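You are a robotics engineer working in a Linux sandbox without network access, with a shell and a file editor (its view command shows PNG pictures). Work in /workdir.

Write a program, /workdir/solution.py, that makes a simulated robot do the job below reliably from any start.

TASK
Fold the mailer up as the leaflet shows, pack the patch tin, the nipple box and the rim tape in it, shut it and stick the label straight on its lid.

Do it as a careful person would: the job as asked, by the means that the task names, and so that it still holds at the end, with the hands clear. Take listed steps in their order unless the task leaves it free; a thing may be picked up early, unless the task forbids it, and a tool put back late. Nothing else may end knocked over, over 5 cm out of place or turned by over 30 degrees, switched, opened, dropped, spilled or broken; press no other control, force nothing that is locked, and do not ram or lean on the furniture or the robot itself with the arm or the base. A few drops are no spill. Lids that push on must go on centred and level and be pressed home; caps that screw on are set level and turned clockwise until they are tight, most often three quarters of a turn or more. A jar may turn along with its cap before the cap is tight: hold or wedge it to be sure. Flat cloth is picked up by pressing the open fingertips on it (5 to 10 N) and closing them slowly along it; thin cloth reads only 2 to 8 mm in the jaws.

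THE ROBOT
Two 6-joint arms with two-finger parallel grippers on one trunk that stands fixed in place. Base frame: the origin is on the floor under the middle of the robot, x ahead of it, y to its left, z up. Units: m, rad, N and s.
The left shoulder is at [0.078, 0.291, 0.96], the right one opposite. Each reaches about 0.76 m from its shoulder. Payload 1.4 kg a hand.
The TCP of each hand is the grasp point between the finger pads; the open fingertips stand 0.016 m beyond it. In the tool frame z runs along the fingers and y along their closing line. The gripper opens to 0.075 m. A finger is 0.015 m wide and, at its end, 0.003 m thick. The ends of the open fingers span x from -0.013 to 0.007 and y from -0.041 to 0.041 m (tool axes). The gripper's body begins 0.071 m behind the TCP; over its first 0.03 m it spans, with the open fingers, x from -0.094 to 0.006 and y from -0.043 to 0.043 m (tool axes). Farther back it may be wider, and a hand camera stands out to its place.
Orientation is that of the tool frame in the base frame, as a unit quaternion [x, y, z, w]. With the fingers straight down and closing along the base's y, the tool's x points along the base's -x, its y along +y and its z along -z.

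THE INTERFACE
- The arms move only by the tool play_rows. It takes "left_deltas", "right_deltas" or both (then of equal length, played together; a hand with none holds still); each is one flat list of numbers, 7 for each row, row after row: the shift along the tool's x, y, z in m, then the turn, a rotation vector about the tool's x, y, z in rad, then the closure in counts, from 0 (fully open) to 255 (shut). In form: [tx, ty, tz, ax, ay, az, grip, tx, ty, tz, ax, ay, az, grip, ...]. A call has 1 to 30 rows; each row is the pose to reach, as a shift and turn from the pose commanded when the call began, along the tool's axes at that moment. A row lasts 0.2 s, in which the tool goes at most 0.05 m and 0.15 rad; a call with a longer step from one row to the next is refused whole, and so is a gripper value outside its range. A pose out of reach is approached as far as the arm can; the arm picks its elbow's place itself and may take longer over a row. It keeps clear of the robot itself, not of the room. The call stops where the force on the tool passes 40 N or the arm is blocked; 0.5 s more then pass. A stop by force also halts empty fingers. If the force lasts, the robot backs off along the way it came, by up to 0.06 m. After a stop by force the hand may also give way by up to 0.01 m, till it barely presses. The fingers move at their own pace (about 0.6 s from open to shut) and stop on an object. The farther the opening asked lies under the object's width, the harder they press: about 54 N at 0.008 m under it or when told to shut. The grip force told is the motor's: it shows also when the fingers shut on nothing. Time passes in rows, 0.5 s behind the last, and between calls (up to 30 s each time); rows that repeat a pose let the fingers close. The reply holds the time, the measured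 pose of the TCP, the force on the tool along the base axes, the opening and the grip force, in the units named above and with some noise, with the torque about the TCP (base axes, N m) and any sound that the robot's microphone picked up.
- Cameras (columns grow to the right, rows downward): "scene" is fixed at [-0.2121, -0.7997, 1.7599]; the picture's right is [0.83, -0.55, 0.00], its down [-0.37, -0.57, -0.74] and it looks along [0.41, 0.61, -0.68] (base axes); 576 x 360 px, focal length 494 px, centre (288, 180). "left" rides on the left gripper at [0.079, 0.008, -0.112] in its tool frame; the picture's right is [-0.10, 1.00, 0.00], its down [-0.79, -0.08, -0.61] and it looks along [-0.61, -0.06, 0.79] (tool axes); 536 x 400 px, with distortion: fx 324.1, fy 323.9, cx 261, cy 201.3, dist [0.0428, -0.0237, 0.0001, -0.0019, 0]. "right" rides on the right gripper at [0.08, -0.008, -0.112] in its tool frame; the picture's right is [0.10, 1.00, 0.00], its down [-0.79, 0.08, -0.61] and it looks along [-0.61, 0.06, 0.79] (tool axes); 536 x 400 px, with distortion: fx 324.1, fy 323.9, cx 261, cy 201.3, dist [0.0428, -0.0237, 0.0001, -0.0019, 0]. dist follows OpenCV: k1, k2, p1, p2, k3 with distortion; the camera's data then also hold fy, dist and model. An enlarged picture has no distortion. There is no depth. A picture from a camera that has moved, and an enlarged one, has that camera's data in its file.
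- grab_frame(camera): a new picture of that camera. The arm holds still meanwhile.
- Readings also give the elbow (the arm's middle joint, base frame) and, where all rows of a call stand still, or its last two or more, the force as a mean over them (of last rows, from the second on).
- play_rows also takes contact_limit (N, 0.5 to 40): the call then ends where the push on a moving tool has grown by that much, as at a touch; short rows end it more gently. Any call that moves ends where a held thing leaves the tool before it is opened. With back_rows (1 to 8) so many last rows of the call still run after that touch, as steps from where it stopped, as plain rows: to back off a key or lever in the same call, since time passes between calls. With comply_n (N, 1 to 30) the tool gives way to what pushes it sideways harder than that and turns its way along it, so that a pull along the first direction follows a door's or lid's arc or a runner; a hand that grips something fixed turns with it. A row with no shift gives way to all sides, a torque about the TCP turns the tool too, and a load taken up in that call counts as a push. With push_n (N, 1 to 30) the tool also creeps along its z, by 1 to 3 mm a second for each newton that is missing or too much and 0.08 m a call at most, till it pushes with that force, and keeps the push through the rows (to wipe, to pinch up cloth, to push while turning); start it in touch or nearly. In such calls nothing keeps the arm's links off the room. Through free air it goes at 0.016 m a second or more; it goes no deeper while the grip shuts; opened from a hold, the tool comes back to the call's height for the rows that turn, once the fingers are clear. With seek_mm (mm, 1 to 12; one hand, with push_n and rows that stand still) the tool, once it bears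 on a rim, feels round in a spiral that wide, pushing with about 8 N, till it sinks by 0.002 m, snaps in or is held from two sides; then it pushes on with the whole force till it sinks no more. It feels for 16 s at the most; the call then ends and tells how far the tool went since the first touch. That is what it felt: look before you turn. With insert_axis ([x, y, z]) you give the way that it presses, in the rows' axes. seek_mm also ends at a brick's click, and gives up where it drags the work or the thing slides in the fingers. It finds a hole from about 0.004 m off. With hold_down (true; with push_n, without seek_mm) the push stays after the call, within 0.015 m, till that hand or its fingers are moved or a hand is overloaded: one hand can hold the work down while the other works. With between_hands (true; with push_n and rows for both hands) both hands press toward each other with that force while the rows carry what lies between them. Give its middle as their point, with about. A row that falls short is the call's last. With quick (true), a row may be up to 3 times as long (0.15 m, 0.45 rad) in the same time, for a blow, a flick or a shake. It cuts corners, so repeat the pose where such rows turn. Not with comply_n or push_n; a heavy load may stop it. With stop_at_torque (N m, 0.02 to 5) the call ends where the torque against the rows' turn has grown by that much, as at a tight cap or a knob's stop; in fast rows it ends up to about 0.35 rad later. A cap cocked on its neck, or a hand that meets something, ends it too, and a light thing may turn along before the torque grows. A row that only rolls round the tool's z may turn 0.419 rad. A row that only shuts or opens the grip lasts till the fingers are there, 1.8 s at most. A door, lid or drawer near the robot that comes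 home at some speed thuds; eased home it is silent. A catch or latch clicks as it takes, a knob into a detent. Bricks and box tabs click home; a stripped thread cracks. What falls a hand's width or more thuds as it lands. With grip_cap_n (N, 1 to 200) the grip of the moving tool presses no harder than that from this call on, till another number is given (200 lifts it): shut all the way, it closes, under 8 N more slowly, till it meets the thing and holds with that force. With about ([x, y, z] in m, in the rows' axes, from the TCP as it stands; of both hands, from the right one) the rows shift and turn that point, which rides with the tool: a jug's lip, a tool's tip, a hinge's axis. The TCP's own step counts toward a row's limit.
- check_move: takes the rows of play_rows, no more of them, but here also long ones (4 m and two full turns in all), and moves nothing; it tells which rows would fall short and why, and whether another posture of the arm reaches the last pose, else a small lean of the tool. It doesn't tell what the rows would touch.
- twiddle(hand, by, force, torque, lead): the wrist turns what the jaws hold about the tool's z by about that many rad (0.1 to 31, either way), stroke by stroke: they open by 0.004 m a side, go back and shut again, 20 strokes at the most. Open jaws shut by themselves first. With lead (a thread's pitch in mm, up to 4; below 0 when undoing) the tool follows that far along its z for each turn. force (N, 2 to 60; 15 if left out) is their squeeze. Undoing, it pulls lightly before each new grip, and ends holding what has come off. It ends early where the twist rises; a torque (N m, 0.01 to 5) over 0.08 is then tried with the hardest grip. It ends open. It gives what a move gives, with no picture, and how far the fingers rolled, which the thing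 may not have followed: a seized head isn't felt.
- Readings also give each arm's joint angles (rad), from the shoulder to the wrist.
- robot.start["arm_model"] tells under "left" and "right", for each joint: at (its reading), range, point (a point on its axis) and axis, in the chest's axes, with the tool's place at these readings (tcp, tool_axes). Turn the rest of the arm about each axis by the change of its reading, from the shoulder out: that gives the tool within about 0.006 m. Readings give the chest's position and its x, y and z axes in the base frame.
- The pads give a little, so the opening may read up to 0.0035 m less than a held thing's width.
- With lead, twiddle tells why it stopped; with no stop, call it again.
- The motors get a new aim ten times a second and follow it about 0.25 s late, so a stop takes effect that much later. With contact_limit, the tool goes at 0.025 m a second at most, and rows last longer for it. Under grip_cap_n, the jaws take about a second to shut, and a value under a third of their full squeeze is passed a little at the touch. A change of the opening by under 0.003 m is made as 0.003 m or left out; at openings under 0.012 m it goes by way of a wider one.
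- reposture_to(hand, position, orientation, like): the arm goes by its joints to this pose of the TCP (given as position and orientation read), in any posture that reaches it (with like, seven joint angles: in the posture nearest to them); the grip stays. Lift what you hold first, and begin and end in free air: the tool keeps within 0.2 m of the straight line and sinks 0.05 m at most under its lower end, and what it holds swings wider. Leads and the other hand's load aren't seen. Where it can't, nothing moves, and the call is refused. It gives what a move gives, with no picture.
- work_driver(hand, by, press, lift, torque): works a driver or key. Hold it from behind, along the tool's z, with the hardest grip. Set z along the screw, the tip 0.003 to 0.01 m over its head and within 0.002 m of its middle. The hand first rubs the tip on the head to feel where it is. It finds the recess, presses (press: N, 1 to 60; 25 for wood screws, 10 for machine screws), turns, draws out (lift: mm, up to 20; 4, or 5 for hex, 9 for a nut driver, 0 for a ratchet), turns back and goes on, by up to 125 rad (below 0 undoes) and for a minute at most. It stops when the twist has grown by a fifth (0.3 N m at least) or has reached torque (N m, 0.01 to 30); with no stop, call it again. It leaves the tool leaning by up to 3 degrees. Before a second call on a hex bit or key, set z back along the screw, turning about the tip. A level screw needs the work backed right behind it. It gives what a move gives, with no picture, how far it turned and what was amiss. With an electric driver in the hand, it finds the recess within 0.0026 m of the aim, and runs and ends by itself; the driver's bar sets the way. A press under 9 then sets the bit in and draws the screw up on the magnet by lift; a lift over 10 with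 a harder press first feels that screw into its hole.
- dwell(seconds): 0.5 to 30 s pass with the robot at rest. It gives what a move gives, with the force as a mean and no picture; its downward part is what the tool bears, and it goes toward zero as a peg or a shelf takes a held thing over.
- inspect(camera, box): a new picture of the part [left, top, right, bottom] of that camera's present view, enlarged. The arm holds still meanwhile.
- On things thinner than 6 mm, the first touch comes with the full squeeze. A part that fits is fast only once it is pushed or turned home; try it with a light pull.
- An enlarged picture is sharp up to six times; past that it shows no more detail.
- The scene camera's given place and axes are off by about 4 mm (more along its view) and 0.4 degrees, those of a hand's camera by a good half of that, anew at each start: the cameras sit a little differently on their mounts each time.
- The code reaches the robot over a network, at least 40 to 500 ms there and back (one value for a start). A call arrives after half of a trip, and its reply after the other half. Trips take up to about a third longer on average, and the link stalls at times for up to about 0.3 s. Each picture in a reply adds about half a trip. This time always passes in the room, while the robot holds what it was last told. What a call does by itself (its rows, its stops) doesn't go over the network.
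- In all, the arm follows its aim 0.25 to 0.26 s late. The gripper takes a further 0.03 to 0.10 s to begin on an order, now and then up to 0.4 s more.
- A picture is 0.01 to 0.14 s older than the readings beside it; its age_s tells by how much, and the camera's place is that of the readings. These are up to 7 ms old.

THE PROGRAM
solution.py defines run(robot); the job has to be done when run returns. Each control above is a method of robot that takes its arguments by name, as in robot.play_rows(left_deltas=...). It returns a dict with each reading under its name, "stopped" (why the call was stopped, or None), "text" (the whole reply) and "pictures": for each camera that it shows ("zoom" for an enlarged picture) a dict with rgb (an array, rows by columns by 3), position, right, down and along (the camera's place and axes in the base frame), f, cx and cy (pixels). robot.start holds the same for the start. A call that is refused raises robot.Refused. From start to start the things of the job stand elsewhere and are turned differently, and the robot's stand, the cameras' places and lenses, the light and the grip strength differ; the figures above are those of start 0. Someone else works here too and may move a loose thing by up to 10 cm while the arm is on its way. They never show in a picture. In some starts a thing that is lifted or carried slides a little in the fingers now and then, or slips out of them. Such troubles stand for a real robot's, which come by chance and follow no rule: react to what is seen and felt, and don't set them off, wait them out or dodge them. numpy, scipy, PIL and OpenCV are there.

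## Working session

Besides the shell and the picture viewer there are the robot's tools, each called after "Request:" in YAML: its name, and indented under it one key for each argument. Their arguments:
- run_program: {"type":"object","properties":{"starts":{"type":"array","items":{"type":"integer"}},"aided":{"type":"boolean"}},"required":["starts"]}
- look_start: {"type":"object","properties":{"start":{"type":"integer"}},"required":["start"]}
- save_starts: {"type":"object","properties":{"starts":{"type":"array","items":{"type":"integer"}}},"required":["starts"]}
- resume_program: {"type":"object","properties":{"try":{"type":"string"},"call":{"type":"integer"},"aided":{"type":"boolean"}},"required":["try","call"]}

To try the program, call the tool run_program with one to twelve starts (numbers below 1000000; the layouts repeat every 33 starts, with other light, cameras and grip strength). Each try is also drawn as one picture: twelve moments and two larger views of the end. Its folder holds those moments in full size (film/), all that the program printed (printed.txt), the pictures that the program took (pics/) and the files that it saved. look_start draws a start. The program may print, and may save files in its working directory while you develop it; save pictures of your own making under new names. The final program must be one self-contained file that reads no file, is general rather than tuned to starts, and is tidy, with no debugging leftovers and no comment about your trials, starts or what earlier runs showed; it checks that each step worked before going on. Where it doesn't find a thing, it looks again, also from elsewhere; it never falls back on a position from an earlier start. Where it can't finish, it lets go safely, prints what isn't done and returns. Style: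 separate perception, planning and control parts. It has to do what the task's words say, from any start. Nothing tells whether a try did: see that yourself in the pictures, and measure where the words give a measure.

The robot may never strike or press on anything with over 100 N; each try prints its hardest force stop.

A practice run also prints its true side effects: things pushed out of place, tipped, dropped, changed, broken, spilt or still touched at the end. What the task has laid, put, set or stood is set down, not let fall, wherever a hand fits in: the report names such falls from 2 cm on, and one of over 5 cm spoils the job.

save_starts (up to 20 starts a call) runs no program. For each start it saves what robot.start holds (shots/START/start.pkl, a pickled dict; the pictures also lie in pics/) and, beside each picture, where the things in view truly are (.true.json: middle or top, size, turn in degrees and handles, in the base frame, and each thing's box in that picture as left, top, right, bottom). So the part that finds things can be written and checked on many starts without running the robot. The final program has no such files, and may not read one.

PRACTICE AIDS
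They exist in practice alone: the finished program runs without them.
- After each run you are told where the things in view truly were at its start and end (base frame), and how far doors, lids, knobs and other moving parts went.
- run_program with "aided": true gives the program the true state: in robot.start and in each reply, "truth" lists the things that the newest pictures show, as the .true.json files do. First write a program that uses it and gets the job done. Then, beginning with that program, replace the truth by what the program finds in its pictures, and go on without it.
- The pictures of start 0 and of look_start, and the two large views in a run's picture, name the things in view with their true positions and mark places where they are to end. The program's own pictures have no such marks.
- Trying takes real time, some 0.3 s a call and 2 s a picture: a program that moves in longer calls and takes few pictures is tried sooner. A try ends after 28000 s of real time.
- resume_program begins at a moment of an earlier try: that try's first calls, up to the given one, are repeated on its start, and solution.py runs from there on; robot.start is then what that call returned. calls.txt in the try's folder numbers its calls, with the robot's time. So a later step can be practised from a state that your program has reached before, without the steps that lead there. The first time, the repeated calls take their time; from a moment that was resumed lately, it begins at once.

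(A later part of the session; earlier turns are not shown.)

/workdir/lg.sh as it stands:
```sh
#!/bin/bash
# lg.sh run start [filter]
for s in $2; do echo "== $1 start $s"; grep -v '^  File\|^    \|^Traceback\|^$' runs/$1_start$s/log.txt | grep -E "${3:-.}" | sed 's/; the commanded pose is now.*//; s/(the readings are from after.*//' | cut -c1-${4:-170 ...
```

```bash
cd /workdir && cat p/i_strokes.py
```

```text
class Strokes:
    """Candidates for one piece of work by one hand: the same stations, each with its stage of the work,
    the opening and the mailer's shape there, but with other hand poses."""

    def __init__(self, touched, cost=0.0):
        self.touched, self.cost = touched, cost
        self.stations = []

    def add(self, stage, T, opening, shape):
        self.stations.append((stage, T, opening, shape))

    def clearances(self, space, arm, other, floor):
        """Each candidate's least clearance; one that falls under the floor is not followed further."""
        least = np.where(self.cost + np.zeros(len(self.stations[0][1])) < 1, 1.0, -1.0)
        for _, T, opening, shape in self.stations[::4] + self.stations[2::4] + self.stations[1::2]:
            alive = least > floor
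            least[~alive] -= 0.001
            if alive.any():
                touched, card = shape.parted(self.touched)
                points = np.vstack([space.fixed(), card[card[:, 2] > space.table + 0.005]])
                least[alive] = np.minimum(least[alive], space.margin(arm, T[alive], opening, points, touched, other))
        return least


class Stroke:
    """The candidate that was picked."""

    def __init__(self, arm, strokes, index, room, worth):
        self.arm, self.room, self.worth, self.panel, self.hold = arm, room, worth, strokes.touched[0], None
        self.stages, poses, self.openings, self.shapes = zip(*strokes.stations)
        self.poses = np.array([T[index] for T in poses])

    def __getitem__(self, stage):
        return self.poses[[name == stage for name in self.stages]]

    def shapes_in(self, stage):
        return [shape for name, shape in zip(self.stages, self.shapes) if name == stage]

    def opening(self, stage):
        return self.openings[self.stages.index(stage)]

    def swept(self, *stages):
        """Points that the arm passes, in these stages or in all."""
        stations = zip(self.stages, self.arm.solve(self.poses), self.openings)
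        return thinned(np.vstack([arm_points(self.arm, q, opening) for name, q, opening in stations if name in (stages or [name])]), 0.02)


def search(space, arm, make, bounds, other=None):
    """The stroke with the most room for its cost that `make` gives for values within the bounds.
    `other` are the points that the other arm takes up, if it is at work."""
    low, high = np.array(bounds, float).T
    x, floor = RANDOM.uniform(low, high, (700, len(low))), -0.004
    for spread in (0.12, 0.06, 0.03, 0.0):
        strokes = make(*x.T)
        room = strokes.clearances(space, arm, other, floor)
        worth = np.minimum(room, 0.016) - strokes.cost + np.minimum(room - 0.006, 0) * 3
        order = np.argsort(-worth)
        stroke, floor = Stroke(arm, strokes, order[0], room[order[0]], worth[order[0]]), max(floor, min(room[order[:6]].min() - 0.002, 0.006))
        stroke.x, stroke.strokes, stroke.index = x[order[0]], strokes, order[0]  # dev
        if room.max() < -0.045:
            break
        x = x[np.tile(order[:6], 20)]
        x[6:] = np.clip(x[6:] + spread * (high - low) * RANDOM.normal(size=x[6:].shape), low, high)
    return stroke


def course(mailer, *changes, step=12):
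    """The shapes on the mailer's way through the changes of its angles."""
    shapes = [mailer]
    for change in changes:
        start = shapes[-1]
        count = int(np.ceil(max(abs(value - start[name]) for name, value in change.items()) / step))
        shapes += [start.bent({name: start[name] + (value - start[name]) * k / count for name, value in change.items()})
                   for k in range(1, count + 1)]
    return shapes


def thinned(points, cell):
    return points[np.unique(np.round(points / cell).astype(int), axis=0, return_index=True)[1]]


def clasp(x, z, slant, flip):
    """The tool in a panel's frame, with the tips at (x, z) on both faces; it comes in over the free end,
    slanted toward the panel's z by so many degrees. The sign of `flip` tells which way round it is."""
    back = vec(cosd(slant), 0, sind(slant))
    R = axes(-back, np.where(flip < 0, -1, 1)[..., None] * np.cross(back, EY))
    return pose(vec(x, 0, z) - R @ TIP, R)


def prod(x, y, tilt, aside, z, slant, flip):
    """The tool in a crease's frame, closing across the crease. A point at the fingers' ends, `aside` of their middle,
    is at (x, y, z), and the tool stands like a panel that is folded by `tilt`."""
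    return shift(x, y, 0) @ turn(EZ, tilt) @ shift(5.5 * MM * np.abs(sind(slant)), -aside, 0) @ clasp(0, z, slant, flip)


def tilted(mailer, right, back, roll):
    """Tool orientations that lean by so many degrees to the mailer's right and back."""
    return mailer.T[:3, :3] @ leaning(np.hypot(right, back), np.degrees(np.arctan2(back, right)), roll)


def free_edge(name):
    return 69 * MM if kind(name) == "inner" else PANELS[name].length


def pinches(mailer, name, lift, z, slant, flip):
    """One fingertip stands by the crease of a lying panel, the other at its free edge, and the hand rolls over the first."""
    length = free_edge(name) * cosd(mailer[name])
    span = min(OPEN, length + 3 * MM)
    level, C = 90 - np.degrees(CARD / span), mailer.crease(name)
    strokes = Strokes([name], np.abs(slant) * 0.0004 + np.abs(z) * 0.02 + (name == "front") * (np.abs(z) < 0.026))
    stations = [("in", 0.006, 0.02 + free_edge(name) * sind(mailer[name] + 12), 0)]
    stations += [("roll", 0, 0, roll) for roll in np.linspace(0, lift, 5)] + [("out", 0.006, 0.04, lift)]
    for stage, x, y, roll in stations:
        T = C @ prod(length - span + x, CARD / 2 + y, level + roll, span / 2, z, slant, flip)
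        strokes.add(stage, T, span, mailer.bent({name: mailer[name] + roll}))
    return strokes


def turnings(mailer, name, ahead, there, back, along, slant, flip, depth=0.022):
    """The jaws go over a panel's cut edge (so far along it), shut, lead the card through the shapes `there` and `back`,
    and leave. They come in turned `ahead` of the panel, so that its edge lies on one finger and its face under the other."""
    index = np.flatnonzero((RIM_PANEL == list(PANELS).index(name)) & (RIM_CREASE < 0))
    index = index[(along * (len(index) - 1)).astype(int)]
    rim, outward, way = RIM_POINT[index][:, [0, 2]], RIM_OUTWARD[index][:, [0, 2]], vec(cosd(slant), sind(slant))
    tips = rim - depth * way
    pad = [tips + up * way + across * way[:, ::-1] * [1, -1] for up in (-0.004, 0.6 * depth) for across in (-0.008, 0.008)]
    good = (dot(way, outward) > 0.45) & inside(PANELS[name].shape, np.array(pad)).all(0) & (tips[:, 0] > 0.018)
    strokes, grip, edge = Strokes([name], 1.0 * ~good), clasp(*tips.T, slant, flip), rim[:, 0]
    opening = 0.018 + depth * np.tan(np.radians(abs(ahead))) if ahead else 0.03
    T = mailer.frame(name) @ shift(edge) @ turn(EZ, ahead) @ shift(-edge, (edge - tips[:, 0]) * np.tan(np.radians(ahead)) / 2) @ grip
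    strokes.add("in", T @ shift(z=-depth - 0.015), opening, mailer)
    strokes.add("over", T, opening, mailer)
    for stage, shape in [("there", shape) for shape in there] + [("back", shape) for shape in back]:
        T = shape.frame(name) @ grip
        strokes.add(stage, T, CARD, shape)
    strokes.add("open", T, 0.036, shape)
    strokes.add("out", T @ shift(z=-depth - 0.015), 0.036, shape)
    return strokes


def against(F, outline, T, opening=0.0):
    """The poses T, shifted square to a panel till a finger just touches its outer face;
    also the fingers' points in the panel's frame, with a height of -1 where they are beside it."""
    up, side, share = grid(np.arange(0, 0.06, 0.004), SIDES, (0, 0.5, 1))
    across = side * (opening / 2 + 0.003 + np.maximum(0.17 * up, 0.33 * up - 0.0045))
    local = apply(inv(F) @ T, vec(0.0065 - share * (0.011 + up), across, TIP[2] - up))
    local[..., 1] = np.where(inside(outline, local[..., [0, 2]]), local[..., 1], -1)
    depth = np.maximum(local[..., 1].max(-1), -0.003) + CARD / 2
    return pose(-depth[:, None] * F[..., :3, 1]) @ T, local - (depth[:, None, None] - CARD / 2) * EY


def sweeps(shapes, name, reaches, z, *leans, foot=None):
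    """The shut fingers go behind a panel, push on its outer face through the shapes and let it spring back.
    The leans are the tool's (to the right, to the back, roll) at first, and their change on the way. Where it leans over
    the panel, the fingers bear on the free edge. Where the panel stands on a wall that could give way, they slide down
    to that wall's `foot`, which draws the wall shut."""
    first, change, length = np.array(leans[:3]), np.array(leans[3:]), PANELS[name].length
    strokes = Strokes([name], norm(change.T) * 0.00003 + (name == "front") * ((np.abs(z) < 0.026) + np.abs(first[0]) * 0.00005))
    stations = [("there", *pair) for pair in zip(np.linspace(0, 1, len(shapes)), shapes)]
    stations += [("back", *station[1:]) for station in stations[-2::-1] if station[2][name] > sprung(shapes[-1][name]) - 22]
    for stage, share, shape in stations:
        F, R, reach = shape.frame(name), tilted(shape, *(first + share * change)), np.interp(share, (0, 0.6, 1), reaches)
        back = -R[..., 2] @ F[:3, :3]
        ahead = np.degrees(np.arctan2(back[:, 1], back[:, 0])).clip(0) * (foot is None)
        strokes.cost = strokes.cost + 0.00003 * ahead + (ahead > 70)
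        if foot is not None:
            height = np.interp(shape[name], (0, 65, 125), (0.012, 0.02, 0.004)) if stage == "there" else 0.005
            z = foot - np.sign(foot) * (height + np.abs(R[:, 2, :2]) @ [0.0055, 0.003])
        F = F @ shift(length) @ turn(EZ, ahead) @ shift(-length)
        T, fingers = against(F, PANELS[name].shape, pose(place(F, vec(reach, 0, z)) - R @ TIP, R))
        if foot is not None and stage == "there":
            above = np.abs(fingers[..., 2] - z[:, None])
            lever = np.where(fingers[..., 1] > -0.002 - 0.1 * above, above / fingers[..., 0].clip(0.005), 0).max(1)
            strokes.cost = strokes.cost + 0.02 * (lever * max(-cosd(shape[name]), 0.4) - 0.25).clip(0)
        if not share:
            under = pose(-0.009 * F[:, :3, 1]) @ T
            strokes.cost = strokes.cost + 2 * (TABLE + 0.005 - apply(under, np.vstack(hand_parts(0.0)[:2]))[..., 2].min(-1)).clip(0)
            strokes.add("in", pose((length - reach + 0.012) * F[:, :3, 0]) @ under, 0.0, shape)
            strokes.add("under", under, 0.0, shape)
        strokes.add(stage, T, 0.0, shape)
    return strokes


def rolled(side, outer, over):
    """The angles of a side wall whose top and inner wall are bent over by so much together."""
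    return {("outer", side): outer, ("top", side): over / 2, ("inner", side): over / 2}


def tipped(mailer, side, angle=7):
    """The mailer raised at one side, about the other side's lower edge."""
    edge = shift(-side * PANELS["base"].length)
    changes = {("outer", -side): max(angle, mailer["outer", -side]), ("outer", side): -3}
    return mailer.bent(changes, mailer.T @ edge @ turn(EY, -side * angle) @ inv(edge))


def outer_face(mailer, C, name, reach):
    """Where a panel's outer face is, so far from its crease, in the cross-section that a crease's frame C has."""
    return place(inv(C) @ mailer.frame(name), [reach, -CARD / 2, 0])[:2]


def rolls(mailer, side, whole, low, z, slant, flip):
    """The shut fingers go under the side panel and raise it by its inner wall. On the way they open, so that the outer finger
    takes the outer wall over. In a whole roll the inner one then bends the inner wall down, and both close the two walls on
    each other. A side panel that lies on the table is first raised by tipping the mailer."""
    name, C = ("inner", side), mailer.crease(("outer", side))
    cost = np.abs(slant) * 0.0001 + np.abs(z) * 0.05 + (low - 40) * 0.0004
    strokes = Strokes([name] + [(part, side) for part in ("top", "outer", "front ear", "back ear")], cost)
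    raised, bent = mailer["outer", side], min(mailer["top", side] + mailer[name], 115)

    def add(stage, corner, tilt, opening, shape, thickness=0.0):
        strokes.add(stage, C @ prod(*corner, tilt, opening / 2 + thickness, z, slant, flip), opening, shape)

    def face(shape, reach):
        return outer_face(shape, C, name, reach)

    def span(shape, corner, tilt):
        """The opening at which the outer finger meets the outer wall, if the wall is between the jaws."""
        wall = np.array([outer_face(shape, C, ("outer", side), reach) for reach in np.arange(0.074, 0, -0.002)]) - corner
        within = wall @ vec(cosd(tilt), sind(tilt)) > 0
        return (wall @ vec(sind(tilt), -cosd(tilt)))[within].max() if within.sum() > 4 else OPEN

    if raised < 25:
        start = tipped(mailer, side) if face(mailer, free_edge(name))[1] < 0.025 else mailer
        edge = face(start, free_edge(name))
        add("in", (edge[0] + 0.012, 0.008), 52, 0.0, start, 0.003)
        add("under", (edge[0] - 0.3 * edge[1] - 0.012, 0.008), 52, 0.0, start, 0.003)
    for outer, over in ((14, 8), (22, 20), (33, 32), (48, 40), (64, 46), (80, 56), (88, 76)):
        over = max(over, bent)
        shape, share = mailer.bent(rolled(side, outer, over)), np.interp(outer, (22, 48), (0, 1))
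        tilt, way = 52 + share * (low - 52), max(outer + over, 62)
        corner = face(shape, free_edge(name)) - 0.036 * vec(cosd(way), sind(way))
        opening = min(0.07 * share, span(shape, corner, tilt))
        if outer > min(raised, 80) - 13:
            if not strokes.stations:
                opening = min(0.07 * share, opening + 0.015)
                add("in", corner + 0.045 * vec(cosd(tilt), sind(tilt)), tilt, opening, mailer)
            add("lift" if outer < 20 else "over", corner, tilt, opening, shape, 0.003 * (way < 135))
    if not whole:
        for _, T, opening, shape in strokes.stations[-2:-6:-1]:
            strokes.add("out", T, opening, shape)
        strokes.add("out", T @ shift(z=-0.04), opening, mailer.bent(rolled(side, 50, 40)))
        return strokes
    for over, reach, tilt in ((95, 0.035, 54), (115, 0.037, 64), (135, 0.042, 72), (147, 0.051, 82), (154, 0.06, 89), (178, 0.046, 90)):
        shape = mailer.bent(rolled(side, 90, max(over, bent)))
        corner = face(shape, reach)
        add("bend" if over < 170 else "high", corner, tilt, (CARD / 2 - corner[0]) / sind(tilt), shape)
    add("home", face(shape, 0.059), 90, 0.01, shape)
    add("clear", (-0.02, 0.088), 90, 0.03, shape)
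    for stage, height in (("top", 0.088), ("top", 0.074), ("out", 0.12)):
        add(stage, (-0.007, height), 90, 0.0, shape)
    return strokes


def crimps(mailer, name, z, slant, flip, angle=160):
    """The open jaws come from the side, behind a wing. One finger pushes it forward and over, till the other stands
    behind the lid; then they close the wing on the lid as far as the angle."""
    C, strokes = mailer.crease(name), Strokes([name, "lid", "flap"], np.abs(z) * 0.1)
    for fold in [mailer[name] - 12] + [fold for fold in (60, 82, 104, 124, 143, angle) if fold > mailer[name]]:
< truncated lines 261-368 >
..., -0.033, 0.033, 0.045), (-0.012, 0.012), [0]).T)
    borne = np.any([inside(PANELS[name].shape, apply(inv(PANELS[name].flat), soles)[..., [0, 2]]) for name in lying], 0).all(1)
    local = spot @ turn(EX, 90) @ prod(0, 0, 90, 0, 0, slant, flip)
    strokes = Strokes(["base"], ~borne + 0.03 * np.hypot(x, y) + np.abs(slant) * 0.0002)
    strokes.add("in", shift(z=0.04) @ shapes[0].T @ local, opening, shapes[0])
    for shape in shapes:
        strokes.add("down", shape.T @ local, opening, shape)
    return strokes


def holds(shapes, line, x, y, *rest):
    """Presses that keep the mailer in place; the nearer to the line of a push (a point and a way), the better."""
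    strokes = presses(shapes, x, y, *rest)
    if line:
        strokes.cost = strokes.cost + 0.1 * np.abs(np.cross(vec(x, y, 0) - line[0], line[1])[:, 2])
    return strokes


class Slide:
    """Plans how the mailer slides over the table between the things. A place is (x, y, heading)."""

    def __init__(self, mailer, space):
        self.things = cKDTree(space.fixed())
        self.shape = thinned(mailer.bent({}, np.eye(4)).points(), 0.02)
        self.start, self.height = np.r_[mailer.T[:2, 3], heading(mailer.T)], mailer.T[2, 3]
        self.nearest = space.front + (0.045 if mailer["front"] > 60 else 0.06)

    def poses(self, places):
        return shift(places[..., 0], places[..., 1], self.height) @ turn(EZ, places[..., 2])

    def lack(self, places, points, wanted=0.02):
        """How much clearance points in the mailer's frame lack at each place."""
        return (wanted - self.things.query(apply(self.poses(places), points), distance_upper_bound=wanted)[0].min(-1, initial=1)).clip(0)

    def places(self, wish, hands):
        """Free places, those nearest to the wish first; `hands` are the points that the hands will pass at the wished one."""
        places = wish + grid(np.arange(-3, 8) * 0.015, np.arange(-9, 10) * 0.02, np.arange(-7, 8) * 4).T
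        places, hands = places[places[:, 0] > self.nearest], apply(inv(self.poses(wish)), hands[hands[:, 2] < self.height + 0.13])
        cost = (((places - wish) / [0.02, 0.04, 8]) ** 2).sum(1) + (self.lack(places, self.shape) / 0.006) ** 4
        return places[np.argsort(cost + (self.lack(places, hands) / 0.004) ** 2)]

    def way(self, goal):
        """Poses from the start to the goal."""
        vias = (self.start + goal) / 2 + grid(np.arange(-3, 4) * 0.02, np.arange(-4, 5) * 0.02, np.arange(-2, 3) * 12).T
        ways = np.concatenate([np.linspace(self.start, vias, 6, False, axis=1), np.linspace(vias, goal, 7, axis=1)], 1)
        length = norm(np.diff(ways, axis=1) * [1, 1, 0.004]).sum(1)
        return self.poses(ways[np.argmin(length + 1000 * (self.lack(ways, self.shape) ** 2).mean(1) + (vias[:, 0] < self.nearest))])


def first(results):
    return next((result for result in results if result), None)


FLIP = (-1, 1)
BACK_EARS, FRONT_EARS = ([(name, -side) for side in SIDES] for name in ("back ear", "front ear"))


class Planner:
    """Finds a stroke for each piece of work on a given mailer; None where there is none."""

    def __init__(self, space, arms):
        self.space, self.arms, self.need = space, arms, 0.004

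    def own(self, name):
        """The arm on a side panel's side, or both for a panel in the middle."""
        return self.arms if isinstance(name, str) else [arm for arm in self.arms if arm.sign == -name[1]]

    def alone(self, makers, bounds, arms=None, other=None):
        found = [search(self.space, arm, make, bounds, other) for make in makers for arm in arms or self.arms]
        return max((stroke for stroke in found if stroke.room > self.need), key=lambda stroke: stroke.worth, default=None)

    def with_hold(self, makers, bounds, arms, pushes=False):
        """A stroke, and in its `hold` a press by the other hand that keeps the mailer in place meanwhile."""
        found = []
        for stroke in filter(None, (self.alone(makers, bounds, [arm]) for arm in arms)):
            tips = place(inv(stroke.shapes[0].T) @ stroke.poses, TIP)
            line = (tips[2], unit((tips[2] - tips[1]) * [1, 1, 0])) if pushes else None
            stroke.hold = self.alone([partial(holds, stroke.shapes[::3], line)], [(-0.19, 0.19), (-0.06, 0.12), (0, 180), (-45, 45), FLIP],
                                     [arm for arm in self.arms if arm is not stroke.arm], stroke.swept())
            found += [stroke] if stroke.hold else []
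        return max(found, key=lambda stroke: stroke.worth + stroke.hold.worth, default=None)

    def shove(self, mailer, way):
        return self.alone([partial(presses, [mailer.bent({}, T) for T in way])], [(-0.04, 0.04), (-0.015, 0.015), (0, 180), (-45, 45), FLIP])

    def pinch(self, mailer, name):
        half = 0.065 if name == "front" else 0.008 if kind(name) == "inner" else 0.012
        return first(self.alone([partial(pinches, mailer, name, lift)], [(-half, half), (-most, most), FLIP], self.own(name))
                     for most, lift in ((10, 55), (10, 45), (20, 45)))

    def front_sweep(self, mailer):
        return self.with_hold([partial(sweeps, course(mailer, {"front": 134}, {"front": 158}), "front", (0.06, 0.052, 0.054))],
                              [(-0.06, 0.06), (-25, 25), (-35, 0), (-180, 180), (0, 0), (-10, 25), (0, 0)], self.arms, True)

    def leads(self, mailer, name, ways):
        """Each way is an angle ahead and the changes there and back."""
        makers = []
        for ahead, there, back in ways:
            shapes = course(mailer.bent({name: mailer[name] + ahead}), *there)
            makers.append(partial(turnings, mailer, name, ahead, shapes, course(shapes[-1], *back)))
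        return self.alone(makers, [(0, 1), (-100, 100), FLIP], self.own(name))

    def carry(self, mailer, way):
        """Slides the mailer along by its front wall."""
        shapes = [mailer.bent({"front": 90}, T) for T in way]
        return self.alone([partial(turnings, mailer, "front", 0, shapes, shapes[-1:])], [(0, 1), (-45, 45), FLIP])

    def back_lift(self, mailer, ear):
        """Leads the back wall up by its ear."""
        return first(self.leads(mailer, ear, [(20, [{"back": top, ear: last}], [{"back": 0.5 * top - 3}]) for last in (35, 55)])
                     for top in (100, 90, 80, 70) if 0.5 * top > mailer["back"] + 7)

    def back_fold(self, mailer, ear, tops=(148, 122, 108)):
        """Leads the back wall on, as far past upright as may be; its ear is bent straight so that it passes over the side panel."""
        def ways(top):
            there = [{"back": 95, ear: 5}, {"back": top, ear: 50 - 0.47 * top}]
            return [(ahead, there, [{"back": sprung(top) - 3, ear: 0}]) for ahead in (-min(20, mailer[ear]), 0)]

        return first(self.leads(mailer, ear, ways(top)) for top in tops if sprung(top) > mailer["back"] + 15)

    def back_raise(self, mailer, ear):
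        return (mailer["back"] > 28 and self.back_fold(mailer, ear)) or self.back_lift(mailer, ear)

    def front_start(self, mailer):
        """The pinch of the front wall, if the sweep can follow it."""
        return self.front_sweep(mailer.bent({"front": 25})) and self.pinch(mailer, "front")

    def back_start(self, mailer):
        """The pinch of a back ear by which the back wall can then be raised and folded."""
        return first(self.back_fold(mailer.bent({"back": 42, ear: 29}), ear, [148]) and self.back_lift(mailer.bent({ear: 21}), ear)
                     and self.pinch(mailer, ear) for ear in BACK_EARS)

    def ear_sweep(self, mailer, ear):
        low = min(PANELS[ear].low, PANELS[ear].high, key=lambda z: place(mailer.frame(ear), z * EZ)[2])
        shapes, side = course(mailer, {ear: 65}, {ear: 145, PANELS[ear].parent: 89}), ear[1]
        return self.with_hold([partial(sweeps, shapes, ear, (0.04, 0.036, 0.042), foot=low + np.sign(low) * 0.0035)],
                              [(0, 0), sorted((0, 50 * side)), (-45, 30), (-180, 180), sorted((-45 * side, 20 * side)), (-50, 30), (-90, 90)],
                              self.own(ear))

    def roll(self, mailer, side):
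        """The roll of a side wall. Its top only comes down over the ears if front and back wall are upright, so the other hand
        holds the finished side wall or else the wall that leans out more. Under an upright wall's ear a lying side panel would
        stick; to raise that, the front wall is held leaning out, and the panel is only raised if the back wall leans."""
        lying = mailer["outer", side] < 25
        wall = ("outer", -side) if mailer["inner", -side] > 80 else "front" if lying or mailer["front"] < mailer["back"] else "back"
        start = mailer.bent({wall: 82 if lying and wall == "front" else 91})
        shapes = [start, tipped(start, side) if lying else start, mailer.bent({wall: 91, **rolled(side, 90, 180)})]
        makers = [partial(rolls, start, side, not lying or mailer["back"] > 84, low) for low in (44, 52)]
        return self.paired(partial(self.alone, makers, [(-0.03, 0.03), (-40, 40), FLIP], self.own(("outer", side))),
                           partial(self.wall_hold, mailer, wall, -side, shapes))

    def wall_hold(self, mailer, wall, side, shapes, other=None):
        """A hold on a wall by the hand at this side; it takes the back wall by its ear."""
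        ear = "back ear", side
        make, bounds = ((partial(turnings, mailer, ear, 0, shapes, shapes[-1:]), [(0, 1), (-130, 130), FLIP]) if wall == "back" else
                        (partial(grips, mailer, wall, shapes), [(-0.07, 0.07), (-45, 45), FLIP]))
        return self.alone([make], bounds, self.own(ear), other)

    @staticmethod
    def paired(work, hold):
        """A stroke and its hold, each found with the other in mind."""
        found = []
        for holding in (hold(), None):
            stroke = work(holding and holding.swept("there"))
            if stroke:
                stroke.hold = hold(stroke.swept())
                found += [stroke] if stroke.hold else []
        return max(found, key=lambda stroke: stroke.worth + stroke.hold.worth, default=None)

    def braced(self, mailer, work, arm):
        """The stroke that `work` finds for an arm, while the other hand holds the finished box by a wall."""
        helper, = (other for other in self.arms if other is not arm)
        walls = [partial(grips, mailer, wall, [mailer.bent({wall: 90})]) for wall in ("front", ("outer", -helper.sign))]
        return self.paired(partial(work, [arm]), partial(self.alone, walls, [(-0.07, 0.07), (-50, 50), FLIP], [helper]))

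    def wing_fold(self, mailer, wing):
        shapes = course(mailer, {wing: 96})
        make = partial(turnings, mailer, wing, 0, shapes, course(shapes[-1], {wing: 52}))
        return self.braced(mailer, partial(self.alone, [make], [(0, 1), (-100, 100), FLIP]), *self.own(wing))

    def crimp(self, mailer, wing):
        work = partial(self.alone, [partial(crimps, mailer, wing)], [(-0.015, 0.015), (-60, 60), FLIP])
        return self.braced(mailer, work, *self.own(wing))

    def flap_fold(self, mailer):
        """The lid is leaned back meanwhile, so that the wrist can follow."""
        shapes = course(mailer, {"flap": 106, "lid": -20})
        make = partial(turnings, mailer, "flap", 0, shapes, course(shapes[-1], {"flap": 58, "lid": 0}))
        return first(self.braced(mailer, partial(self.alone, [make], [(0, 1), (-75, 75), FLIP]), arm) for arm in self.arms)

    def tuck(self, mailer):
        return self.alone([partial(tucks, mailer)], [(-0.03, 0.03), (-35, 35), FLIP])

    def last_tuck(self, mailer, label):
        """The tuck, if the label can be put on after it."""
        stroke = self.tuck(mailer)
        return stroke and self.labelling(mailer.bent(SHUT), label) and stroke

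    def without(self, *names):
        """A planner that does not mind these things."""
        space = Space(self.space.table)
        space.things = {name: points for name, points in self.space.things.items() if name not in names}
        planner = Planner(space, self.arms)
        planner.need = self.need
        return planner

    def move_spare(self, mailer, spare, goal, spins):
        bounds = [(0, 360), (0, 0) if spare.round else (-0.008, 0.008), (0, 55), (-12, 12), (-13, 13)]
        arms = [arm for arm in self.arms if arm.sign * spare.T[1, 3] > -0.15]
        return self.without(spare.name).alone([partial(carries, mailer, spare, goal, spins)], bounds, arms)

    def pack(self, mailer, spare):
        """The lid gives way easily, so the hand may graze it."""
        return self.move_spare(mailer.bent({"lid": mailer["lid"] - 7}), spare, mailer.T @ spare.slot, (spare.spin, spare.spin + 180))

    def turn_spare(self, mailer, spare, later):
        """Sets a spare down on a free spot from which it can be packed once the mailer is at the later place."""
        foot = min((arm.linkage.foot for arm in self.arms), key=lambda foot: norm(foot - spare.T[:3, 3]))
        things = cKDTree(np.vstack([self.without(spare.name).space.fixed(), mailer.points(), later.points()])[:, :2])
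        spots = grid(np.arange(0.27, 0.5, 0.015), np.arange(-0.48, 0.49, 0.015), [spare.T[2, 3]]).T
        spots = thinned(spots[things.query(spots[:, :2])[0] > 0.05], 0.06)
        for spot in spots[np.argsort(np.abs(norm((spots - foot)[:, :2]) - 0.34) + 0.3 * norm(spots - spare.T[:3, 3]))[:6]]:
            for angle in (0, 35, -35, 70, -70):
                moved_spare = copy.copy(spare)
                moved_spare.T = pose(spot, axes(EZ, spot - foot)) @ turn(EZ, angle + 90 - spare.spin)
                stroke = self.pack(later, moved_spare) and first(
                    self.move_spare(mailer, spare, moved_spare.T @ turn(EZ, spin), (spin % 180, spin % 180 + 180)) for spin in (90, 270, 0, 180))
                if stroke:
                    return stroke
        raise NoRoom(f"the hands cannot get at the {spare.name}")

    def labelling(self, mailer, label):
        """Taking and laying the label; its hold is the other hand's press on the laid label's far side."""
        bounds = [(0, 90), (0.011, 0.02), (0.006, 0.016), (0, 50), (0, 40), (0, 55), (0, 40), FLIP]
        for side in (-1, 1):
            stroke = self.alone([partial(labellings, mailer, label, side)], bounds)
            if stroke:
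                make = partial(taps, mailer, label_place(mailer), [(-side * THIRD[0], 0)], 0.012)
                helper = [arm for arm in self.arms if arm is not stroke.arm]
                stroke.side, stroke.hold = side, self.alone([make], [(50, 130), (-50, 50), FLIP], helper, stroke.swept("open", "out"))
                if stroke.hold:
                    return stroke
        return None

    def rubbing(self, mailer, label):
        """Taps all over the laid label, from its middle row outward."""
        spots = grid(np.array([0, 1, -1]) * THIRD[1], np.array(SIDES) * THIRD[0] / 2).T[:, ::-1]
        return self.alone([partial(taps, mailer, label, spots, 0.03)], [(0, 0), (-50, 50), FLIP])
```

```bash
cd /workdir && cat cl.sh; for s in 8 12; do echo "#### $s"; ./cl.sh 089 $s '== roll_sides' 170 | head -60; done
```

```text
#!/bin/bash
# compact log: cl.sh run start from-regex [width]
./lg.sh $1 "$2" . 400 | sed -n "/${3:-.}/,\$p" | grep -v '^scout\|^misfit\|^driver\|^TROUBLE stopped' | sed -E 's/ room ([0-9]+)/ r\1/g; s/(at [0-9]+)\.[0-9],(-?[0-9]+)\.[0-9],(-?[0-9]+)\.[0-9]/\1,\2,\3/; s/: true//; s/stopped: stopped in //; s/the force on the tool passed its limit at/F/; s/ (o|t|i|w|fe|be)[LR]=-?[0-9]( |$)/ /g; s/ (o|t|i|w|fe|be)[LR]=-?[0-9]( |$)/ /g; s/, /,/g; s/ +/ /g' | cut -c1-${4:-150}
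#### 8
== roll_sides
roll right iR [0.02,8,0.947] r16 | left front [0.063,-0.135,0.281] r16 at 369,40,-0 
 [371] before front=81 feR=89 beR=89 oR=87 tR=47 feL=82 beL=80 at 376,55,0 
 [380] let go front=91 back=76 feR=87 oR=44 feL=81 beL=80 at 372,46,0 
[387] t=749 s35: at 369,45,-0 front=92 back=78 feR=92 beR=82 oR=45 tR=14 iR=13 feL=86 beL=85 0.68 WRONG tR=22
roll right iR [0.01,26,0.518] r10 | left beL [0.766,39,-0.642] r16 
 [408] before front=90 back=90 feR=90 beR=90 oR=90 tR=99 iR=52 feL=81 beL=85 at 374,48,0 
 [413] r tip [ 79.9 -13.3 22.6] aim-at [ 4.1 -4.6 -10.3] F [ 3.4 -3.5 25.1] w 22.9 sq 17
 [414] slid front=90 back=90 feR=90 beR=90 oR=90 tR=90 iR=74 feL=81 beL=84 at 374,46,1 
 [418] r tip [ 79.8 -13.7 73.6] aim-at [ 11.8 -14.5 -11.2] F [ 1.4 -2.7 18.7] w 0.0 sq 12
 [419] pressed back=90 feR=87 beR=87 oR=58 tR=63 iR=52 feL=81 beL=84 at 373,45,0 
 [422] row 2 (right hand): the force on the tool changed by as much as was asked; the commanded pose now lies on the row's line,as far along as the tool got
 [428] let go feR=86 beR=82 oR=49 tR=57 iR=38 feL=81 beL=81 at 373,45,0 
[435] t=814 s40: at 371,44,0 front=91 back=86 flap=-4 feR=90 beR=79 oR=50 tR=50 iR=49 feL=87 beL=86 0.68 WRONG iR=38 tR=57
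roll right iR [0.013,25,0.009] r10 | left beL [0.781,38,-0.624] r16 
 [456] before front=89 back=90 feR=89 beR=90 oR=89 tR=93 iR=60 feL=81 beL=86 at 372,46,0 
 [458] r tip [ 79.7 -13.7 21.6] aim-at [ 3.2 -5.2 -9.3] F [ 4.5 -4.5 22.8] w 19.8 sq 17
 [459] slid front=89 back=90 feR=90 beR=90 oR=90 tR=80 iR=88 feL=81 beL=86 at 372,46,0 
 [464] r tip [ 78.1 -14.6 74.5] aim-at [ 11.7 -13.9 -11.9] F [ 0.7 -0.1 20.5] w 0.0 sq 13
 [465] pressed back=90 feR=86 beR=87 oR=50 tR=58 iR=60 feL=81 beL=86 at 372,45,0 
 [468] row 2 (right hand): the force on the tool changed by as much as was asked; the commanded pose now lies on the row's line,as far along as the tool got
 [474] let go front=89 feR=85 beR=82 tR=58 iR=47 feL=81 beL=81 at 373,45,1 
[481] t=877 s45: at 370,44,0 front=90 back=87 flap=-4 feR=90 beR=80 oR=49 tR=55 iR=54 feL=87 beL=86 0.72 WRONG iR=47
roll right iR [0.015,24,0.257] r10 | left beL [0.779,38,-0.174] r16 
 [505] before front=88 back=90 feR=89 beR=89 oR=88 tR=83 iR=69 feL=81 beL=85 at 372,47,1 
 [508] r tip [ 80.7 -17.8 22.4] aim-at [ 4.1 -2.9 -10. ] F [ 2.3 -2.8 24.7] w 17.8 sq 16
 [509] slid front=88 back=90 feR=90 beR=90 oR=90 tR=77 iR=93 feL=81 beL=85 at 373,46,2 
 [515] r tip [ 79.3 -16.3 74.5] aim-at [ 11.2 -12.8 -13.1] F [-1. -2. 20.3] w 0.0 sq 12
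 [516] pressed back=90 feR=87 beR=87 oR=49 tR=55 iR=64 feL=81 beL=84 at 374,45,2 
 [519] row 2 (right hand): the force on the tool changed by as much as was asked; the commanded pose now lies on the row's line,as far along as the tool got
 [525] let go front=88 feR=84 beR=82 tR=57 iR=51 feL=81 beL=81 at 376,44,2 
[532] t=942 s50: at 373,43,2 front=89 back=87 flap=-3 feR=89 beR=78 oR=50 tR=56 iR=54 feL=87 beL=86 0.70 
roll right iR [0.016,24,0.706] r11 | left beL [0.776,39,-0.49] r16 
 [556] before front=87 back=90 feR=89 beR=89 oR=88 tR=80 iR=73 feL=81 beL=86 at 374,47,2 
 [559] r tip [ 81.5 -16.9 20.6] aim-at [ 3.9 -4.6 -8.3] F [ 2.5 -4. 23.9] w 16.9 sq 16
 [560] slid front=87 back=90 feR=90 beR=90 oR=90 tR=74 iR=97 feL=81 beL=85 at 377,45,4 
 [565] r tip [ 80.5 -17. 74.1] aim-at [ 11.2 -13.8 -10.4] F [ 0.5 -2.4 20.1] w 0.0 sq 12
 [566] pressed back=90 feR=87 beR=87 oR=50 tR=54 iR=65 feL=81 beL=84 at 378,44,4 
 [569] row 2 (right hand): the force on the tool changed by as much as was asked; the commanded pose now lies on the row's line,as far along as the tool got
 [575] let go front=87 feR=84 oR=49 tR=54 iR=55 feL=81 beL=81 at 378,43,5 
[583] t=1009 s55: at 376,42,4 front=88 back=87 lid=-3 feR=89 beR=79 oR=50 tR=56 iR=55 feL=87 beL=86 0.72 
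roll right iR [0.018,22,0.422] r12 | left beL [0.762,40,-0.085] r16 
 [604] before front=86 back=90 feR=89 beR=89 oR=88 tR=77 iR=76 feL=81 beL=87 at 376,46,4 
 [607] r tip [ 81.4 -18.2 22.3] aim-at [ 3.7 -4.4 -10.1] F [ 2.3 -4.3 23.9] w 16.5 sq 17
 [608] slid front=86 back=90 feR=90 beR=90 oR=90 tR=74 iR=97 feL=81 beL=85 at 379,44,6 
 [613] r tip [ 77.1 -18.5 74.4] aim-at [ 13.5 -15.4 -11.7] F [-0.3 -1.3 19.3] w 0.0 sq 0
 [614] pressed back=90 feR=92 beR=87 oR=53 tR=52 iR=66 feL=81 beL=84 at 380,43,7 
 [617] row 2 (right hand): the force on the tool changed by as much as was asked; the commanded pose now lies on the row's line,as far along as the tool got
 [623] let go front=86 feR=82 oR=48 tR=58 iR=56 feL=81 beL=81 at 381,42,7 
[630] t=1074 s60: at 378,41,6 front=87 back=86 feR=88 beR=79 oR=48 tR=59 iR=56 feL=87 beL=86 0.68 
e 2749,in run
<run_path>.Trouble: a side wall does not click home
#### 12
== roll_sides
roll right iR [0.025,1,0.262] r17 | left front [0.062,0.011,0.653] r16 at 374,51,-4 
 [360] before front=82 feR=88 beR=88 oR=84 tR=49 feL=86 beL=80 at 376,64,-4 
 [369] let go front=91 back=74 feR=87 oR=42 tR=22 feL=86 beL=80 at 375,54,-4 
[377] t=743 s29: at 374,54,-3 front=95 back=75 lid=-4 flap=6 feR=91 beR=82 oR=42 tR=16 iR=15 feL=92 beL=84 0.72 WRONG tR=22 feL=86
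roll right iR [0.008,26,0.697] r9 | left beL [0.778,37,-0.084] r15 
 [399] before front=91 back=91 feR=90 beR=90 oR=90 tR=99 iR=54 feL=86 beL=84 at 376,56,-3 
 [404] r tip [ 79.1 -10. 23.7] aim-at [ 3.3 -4. -11.2] F [ 5.4 -6.6 27.5] w 22.9 sq 18
 [405] slid front=91 back=91 feR=90 beR=90 oR=90 tR=92 iR=71 feL=86 beL=83 at 376,54,-2 
 [410] r tip [ 77.1 -10.7 74.5] aim-at [ 11.1 -12.9 -10.8] F [-0.8 -0.5 16.9] w 0.0 sq 28
 [411] pressed front=91 back=91 feR=88 beR=88 oR=56 tR=65 iR=51 feL=86 beL=83 at 376,52,-3 
 [414] row 2 (right hand): the force on the tool changed by as much as was asked; the commanded pose now lies on the row's line,as far along as the tool got
 [420] let go front=91 feR=87 beR=83 oR=50 tR=58 iR=37 feL=86 beL=80 at 375,52,-2 
[427] t=812 s34: at 374,53,-2 front=94 back=87 feR=87 beR=82 oR=50 tR=47 iR=46 feL=90 beL=85 0.67 WRONG iR=37 tR=58
roll right iR [0.007,27,0.118] r8 | left beL [0.783,36,-0.097] r15 
 [452] before front=90 back=90 feR=90 beR=90 oR=89 tR=95 iR=57 feL=86 beL=85 at 376,53,-2 
 [454] r tip [78.9 -7.4 21.5] aim-at [ 2.9 -4.8 -9.1] F [ 4.7 -5.9 24.2] w 21.1 sq 16
 [455] slid front=90 back=90 feR=90 beR=90 oR=90 tR=83 iR=83 feL=86 beL=85 at 375,53,-2 
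 [461] r tip [76.8 -8.5 74.5] aim-at [ 11.7 -13.7 -10.7] F [-1.2 -0.9 18.1] w 0.0 sq 35
 [462] pressed front=90 back=90 feR=87 beR=87 oR=51 tR=60 iR=57 feL=86 beL=85 at 375,52,-3 
 [465] row 2 (right hand): the force on the tool changed by as much as was asked; the commanded pose now lies on the row's line,as far along as the tool got
 [471] let go front=90 feR=87 beR=83 oR=50 tR=58 iR=44 feL=86 beL=80 at 376,52,-2 
[478] t=881 s39: at 374,53,-2 front=94 back=87 feR=87 beR=81 oR=50 tR=54 iR=52 feL=89 beL=85 0.70 WRONG iR=44
roll right iR [0.007,27,0.965] r8 | left beL [0.76,37,-0.666] r15 
 [500] before front=90 back=91 feR=89 beR=89 oR=89 tR=87 iR=66 feL=86 beL=85 at 375,53,-2 
 [503] r tip [81.1 -7.1 22.5] aim-at [ 2.8 -4.3 -10.1] F [ 2.2 -4.2 26. ] w 18.9 sq 15
 [504] slid front=90 back=91 feR=90 beR=90 oR=90 tR=79 iR=90 feL=86 beL=84 at 376,52,-1 
 [509] r tip [80.4 -7.9 74.5] aim-at [ 11.1 -12.8 -12.5] F [-0.2 -1.5 19.8] w 0.0 sq 37
 [510] pressed front=90 back=91 feR=86 beR=87 oR=49 tR=59 iR=59 feL=86 beL=84 at 377,51,-0 
 [513] row 3 (right hand): the force on the tool changed by as much as was asked; the commanded pose now lies on the row's line,as far along as the tool got
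 [519] let go front=90 feR=86 beR=82 tR=58 iR=49 feL=86 beL=80 at 379,49,-1 
[527] t=947 s44: at 377,51,-1 front=92 back=87 feR=88 beR=79 oR=45 tR=56 iR=55 feL=88 beL=85 0.67 
roll right iR [0.009,26,0.59] r10 | left beL [0.768,37,-0.09] r15 
 [551] before front=90 back=90 feR=89 beR=89 oR=88 tR=83 iR=70 feL=86 beL=85 at 378,50,-1 
 [553] r tip [ 82.6 -10.2 24. ] aim-at [ 2.3 -3.8 -11.7] F [ 4.4 -5.8 28.4] w 19.1 sq 18
 [554] slid front=90 back=90 feR=90 beR=90 oR=90 tR=81 iR=86 feL=86 beL=84 at 380,50,-0 
 [558] r tip [79.8 -9.9 74.4] aim-at [ 11.8 -14.2 -12.1] F [ 0. -0.6 19.9] w 0.0 sq 34
 [559] pressed front=90 back=90 feR=86 beR=86 oR=49 tR=58 iR=60 feL=86 beL=84 at 380,49,-0 
 [562] row 2 (right hand): the force on the tool changed by as much as was asked; the commanded pose now lies on the row's line,as far along as the tool got
 [568] let go front=89 feR=86 beR=83 oR=50 tR=57 iR=49 feL=86 beL=80 at 381,48,0 
[576] t=1014 s49: at 379,49,0 front=93 back=87 feR=86 beR=80 oR=50 tR=56 iR=54 feL=89 beL=85 0.68 
roll right iR [0.009,26,0.07] r9 | left beL [0.767,39,-0.376] r16 
 [597] before front=89 back=90 feR=89 beR=89 oR=88 tR=82 iR=71 feL=86 beL=86 at 380,50,0 
 [599] r tip [81.8 -7.2 22.8] aim-at [ 2.8 -4.9 -10.6] F [ 2.2 -5.5 26.7] w 17.5 sq 16
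 [600] slid front=89 back=90 feR=90 beR=90 oR=90 tR=76 iR=94 feL=86 beL=85 at 382,49,1 
 [605] r tip [80.6 -7.2 74.5] aim-at [ 9.4 -15.7 -12.2] F [ 0.3 -1.1 19.8] w 0.0 sq 21
 [606] pressed back=90 feR=86 beR=87 oR=49 tR=56 iR=62 feL=86 beL=83 at 384,47,2 
 [609] row 2 (right hand): the force on the tool changed by as much as was asked; the commanded pose now lies on the row's line,as far along as the tool got
 [615] let go front=89 feR=86 beR=83 oR=50 tR=56 iR=53 feL=86 beL=80 at 385,46,2 
[622] t=1080 s54: at 383,47,2 front=92 back=87 feR=86 beR=81 oR=50 tR=57 iR=54 feL=90 beL=85 0.68 
e 2749,in run
<run_path>.Trouble: a side wall does not click home
```

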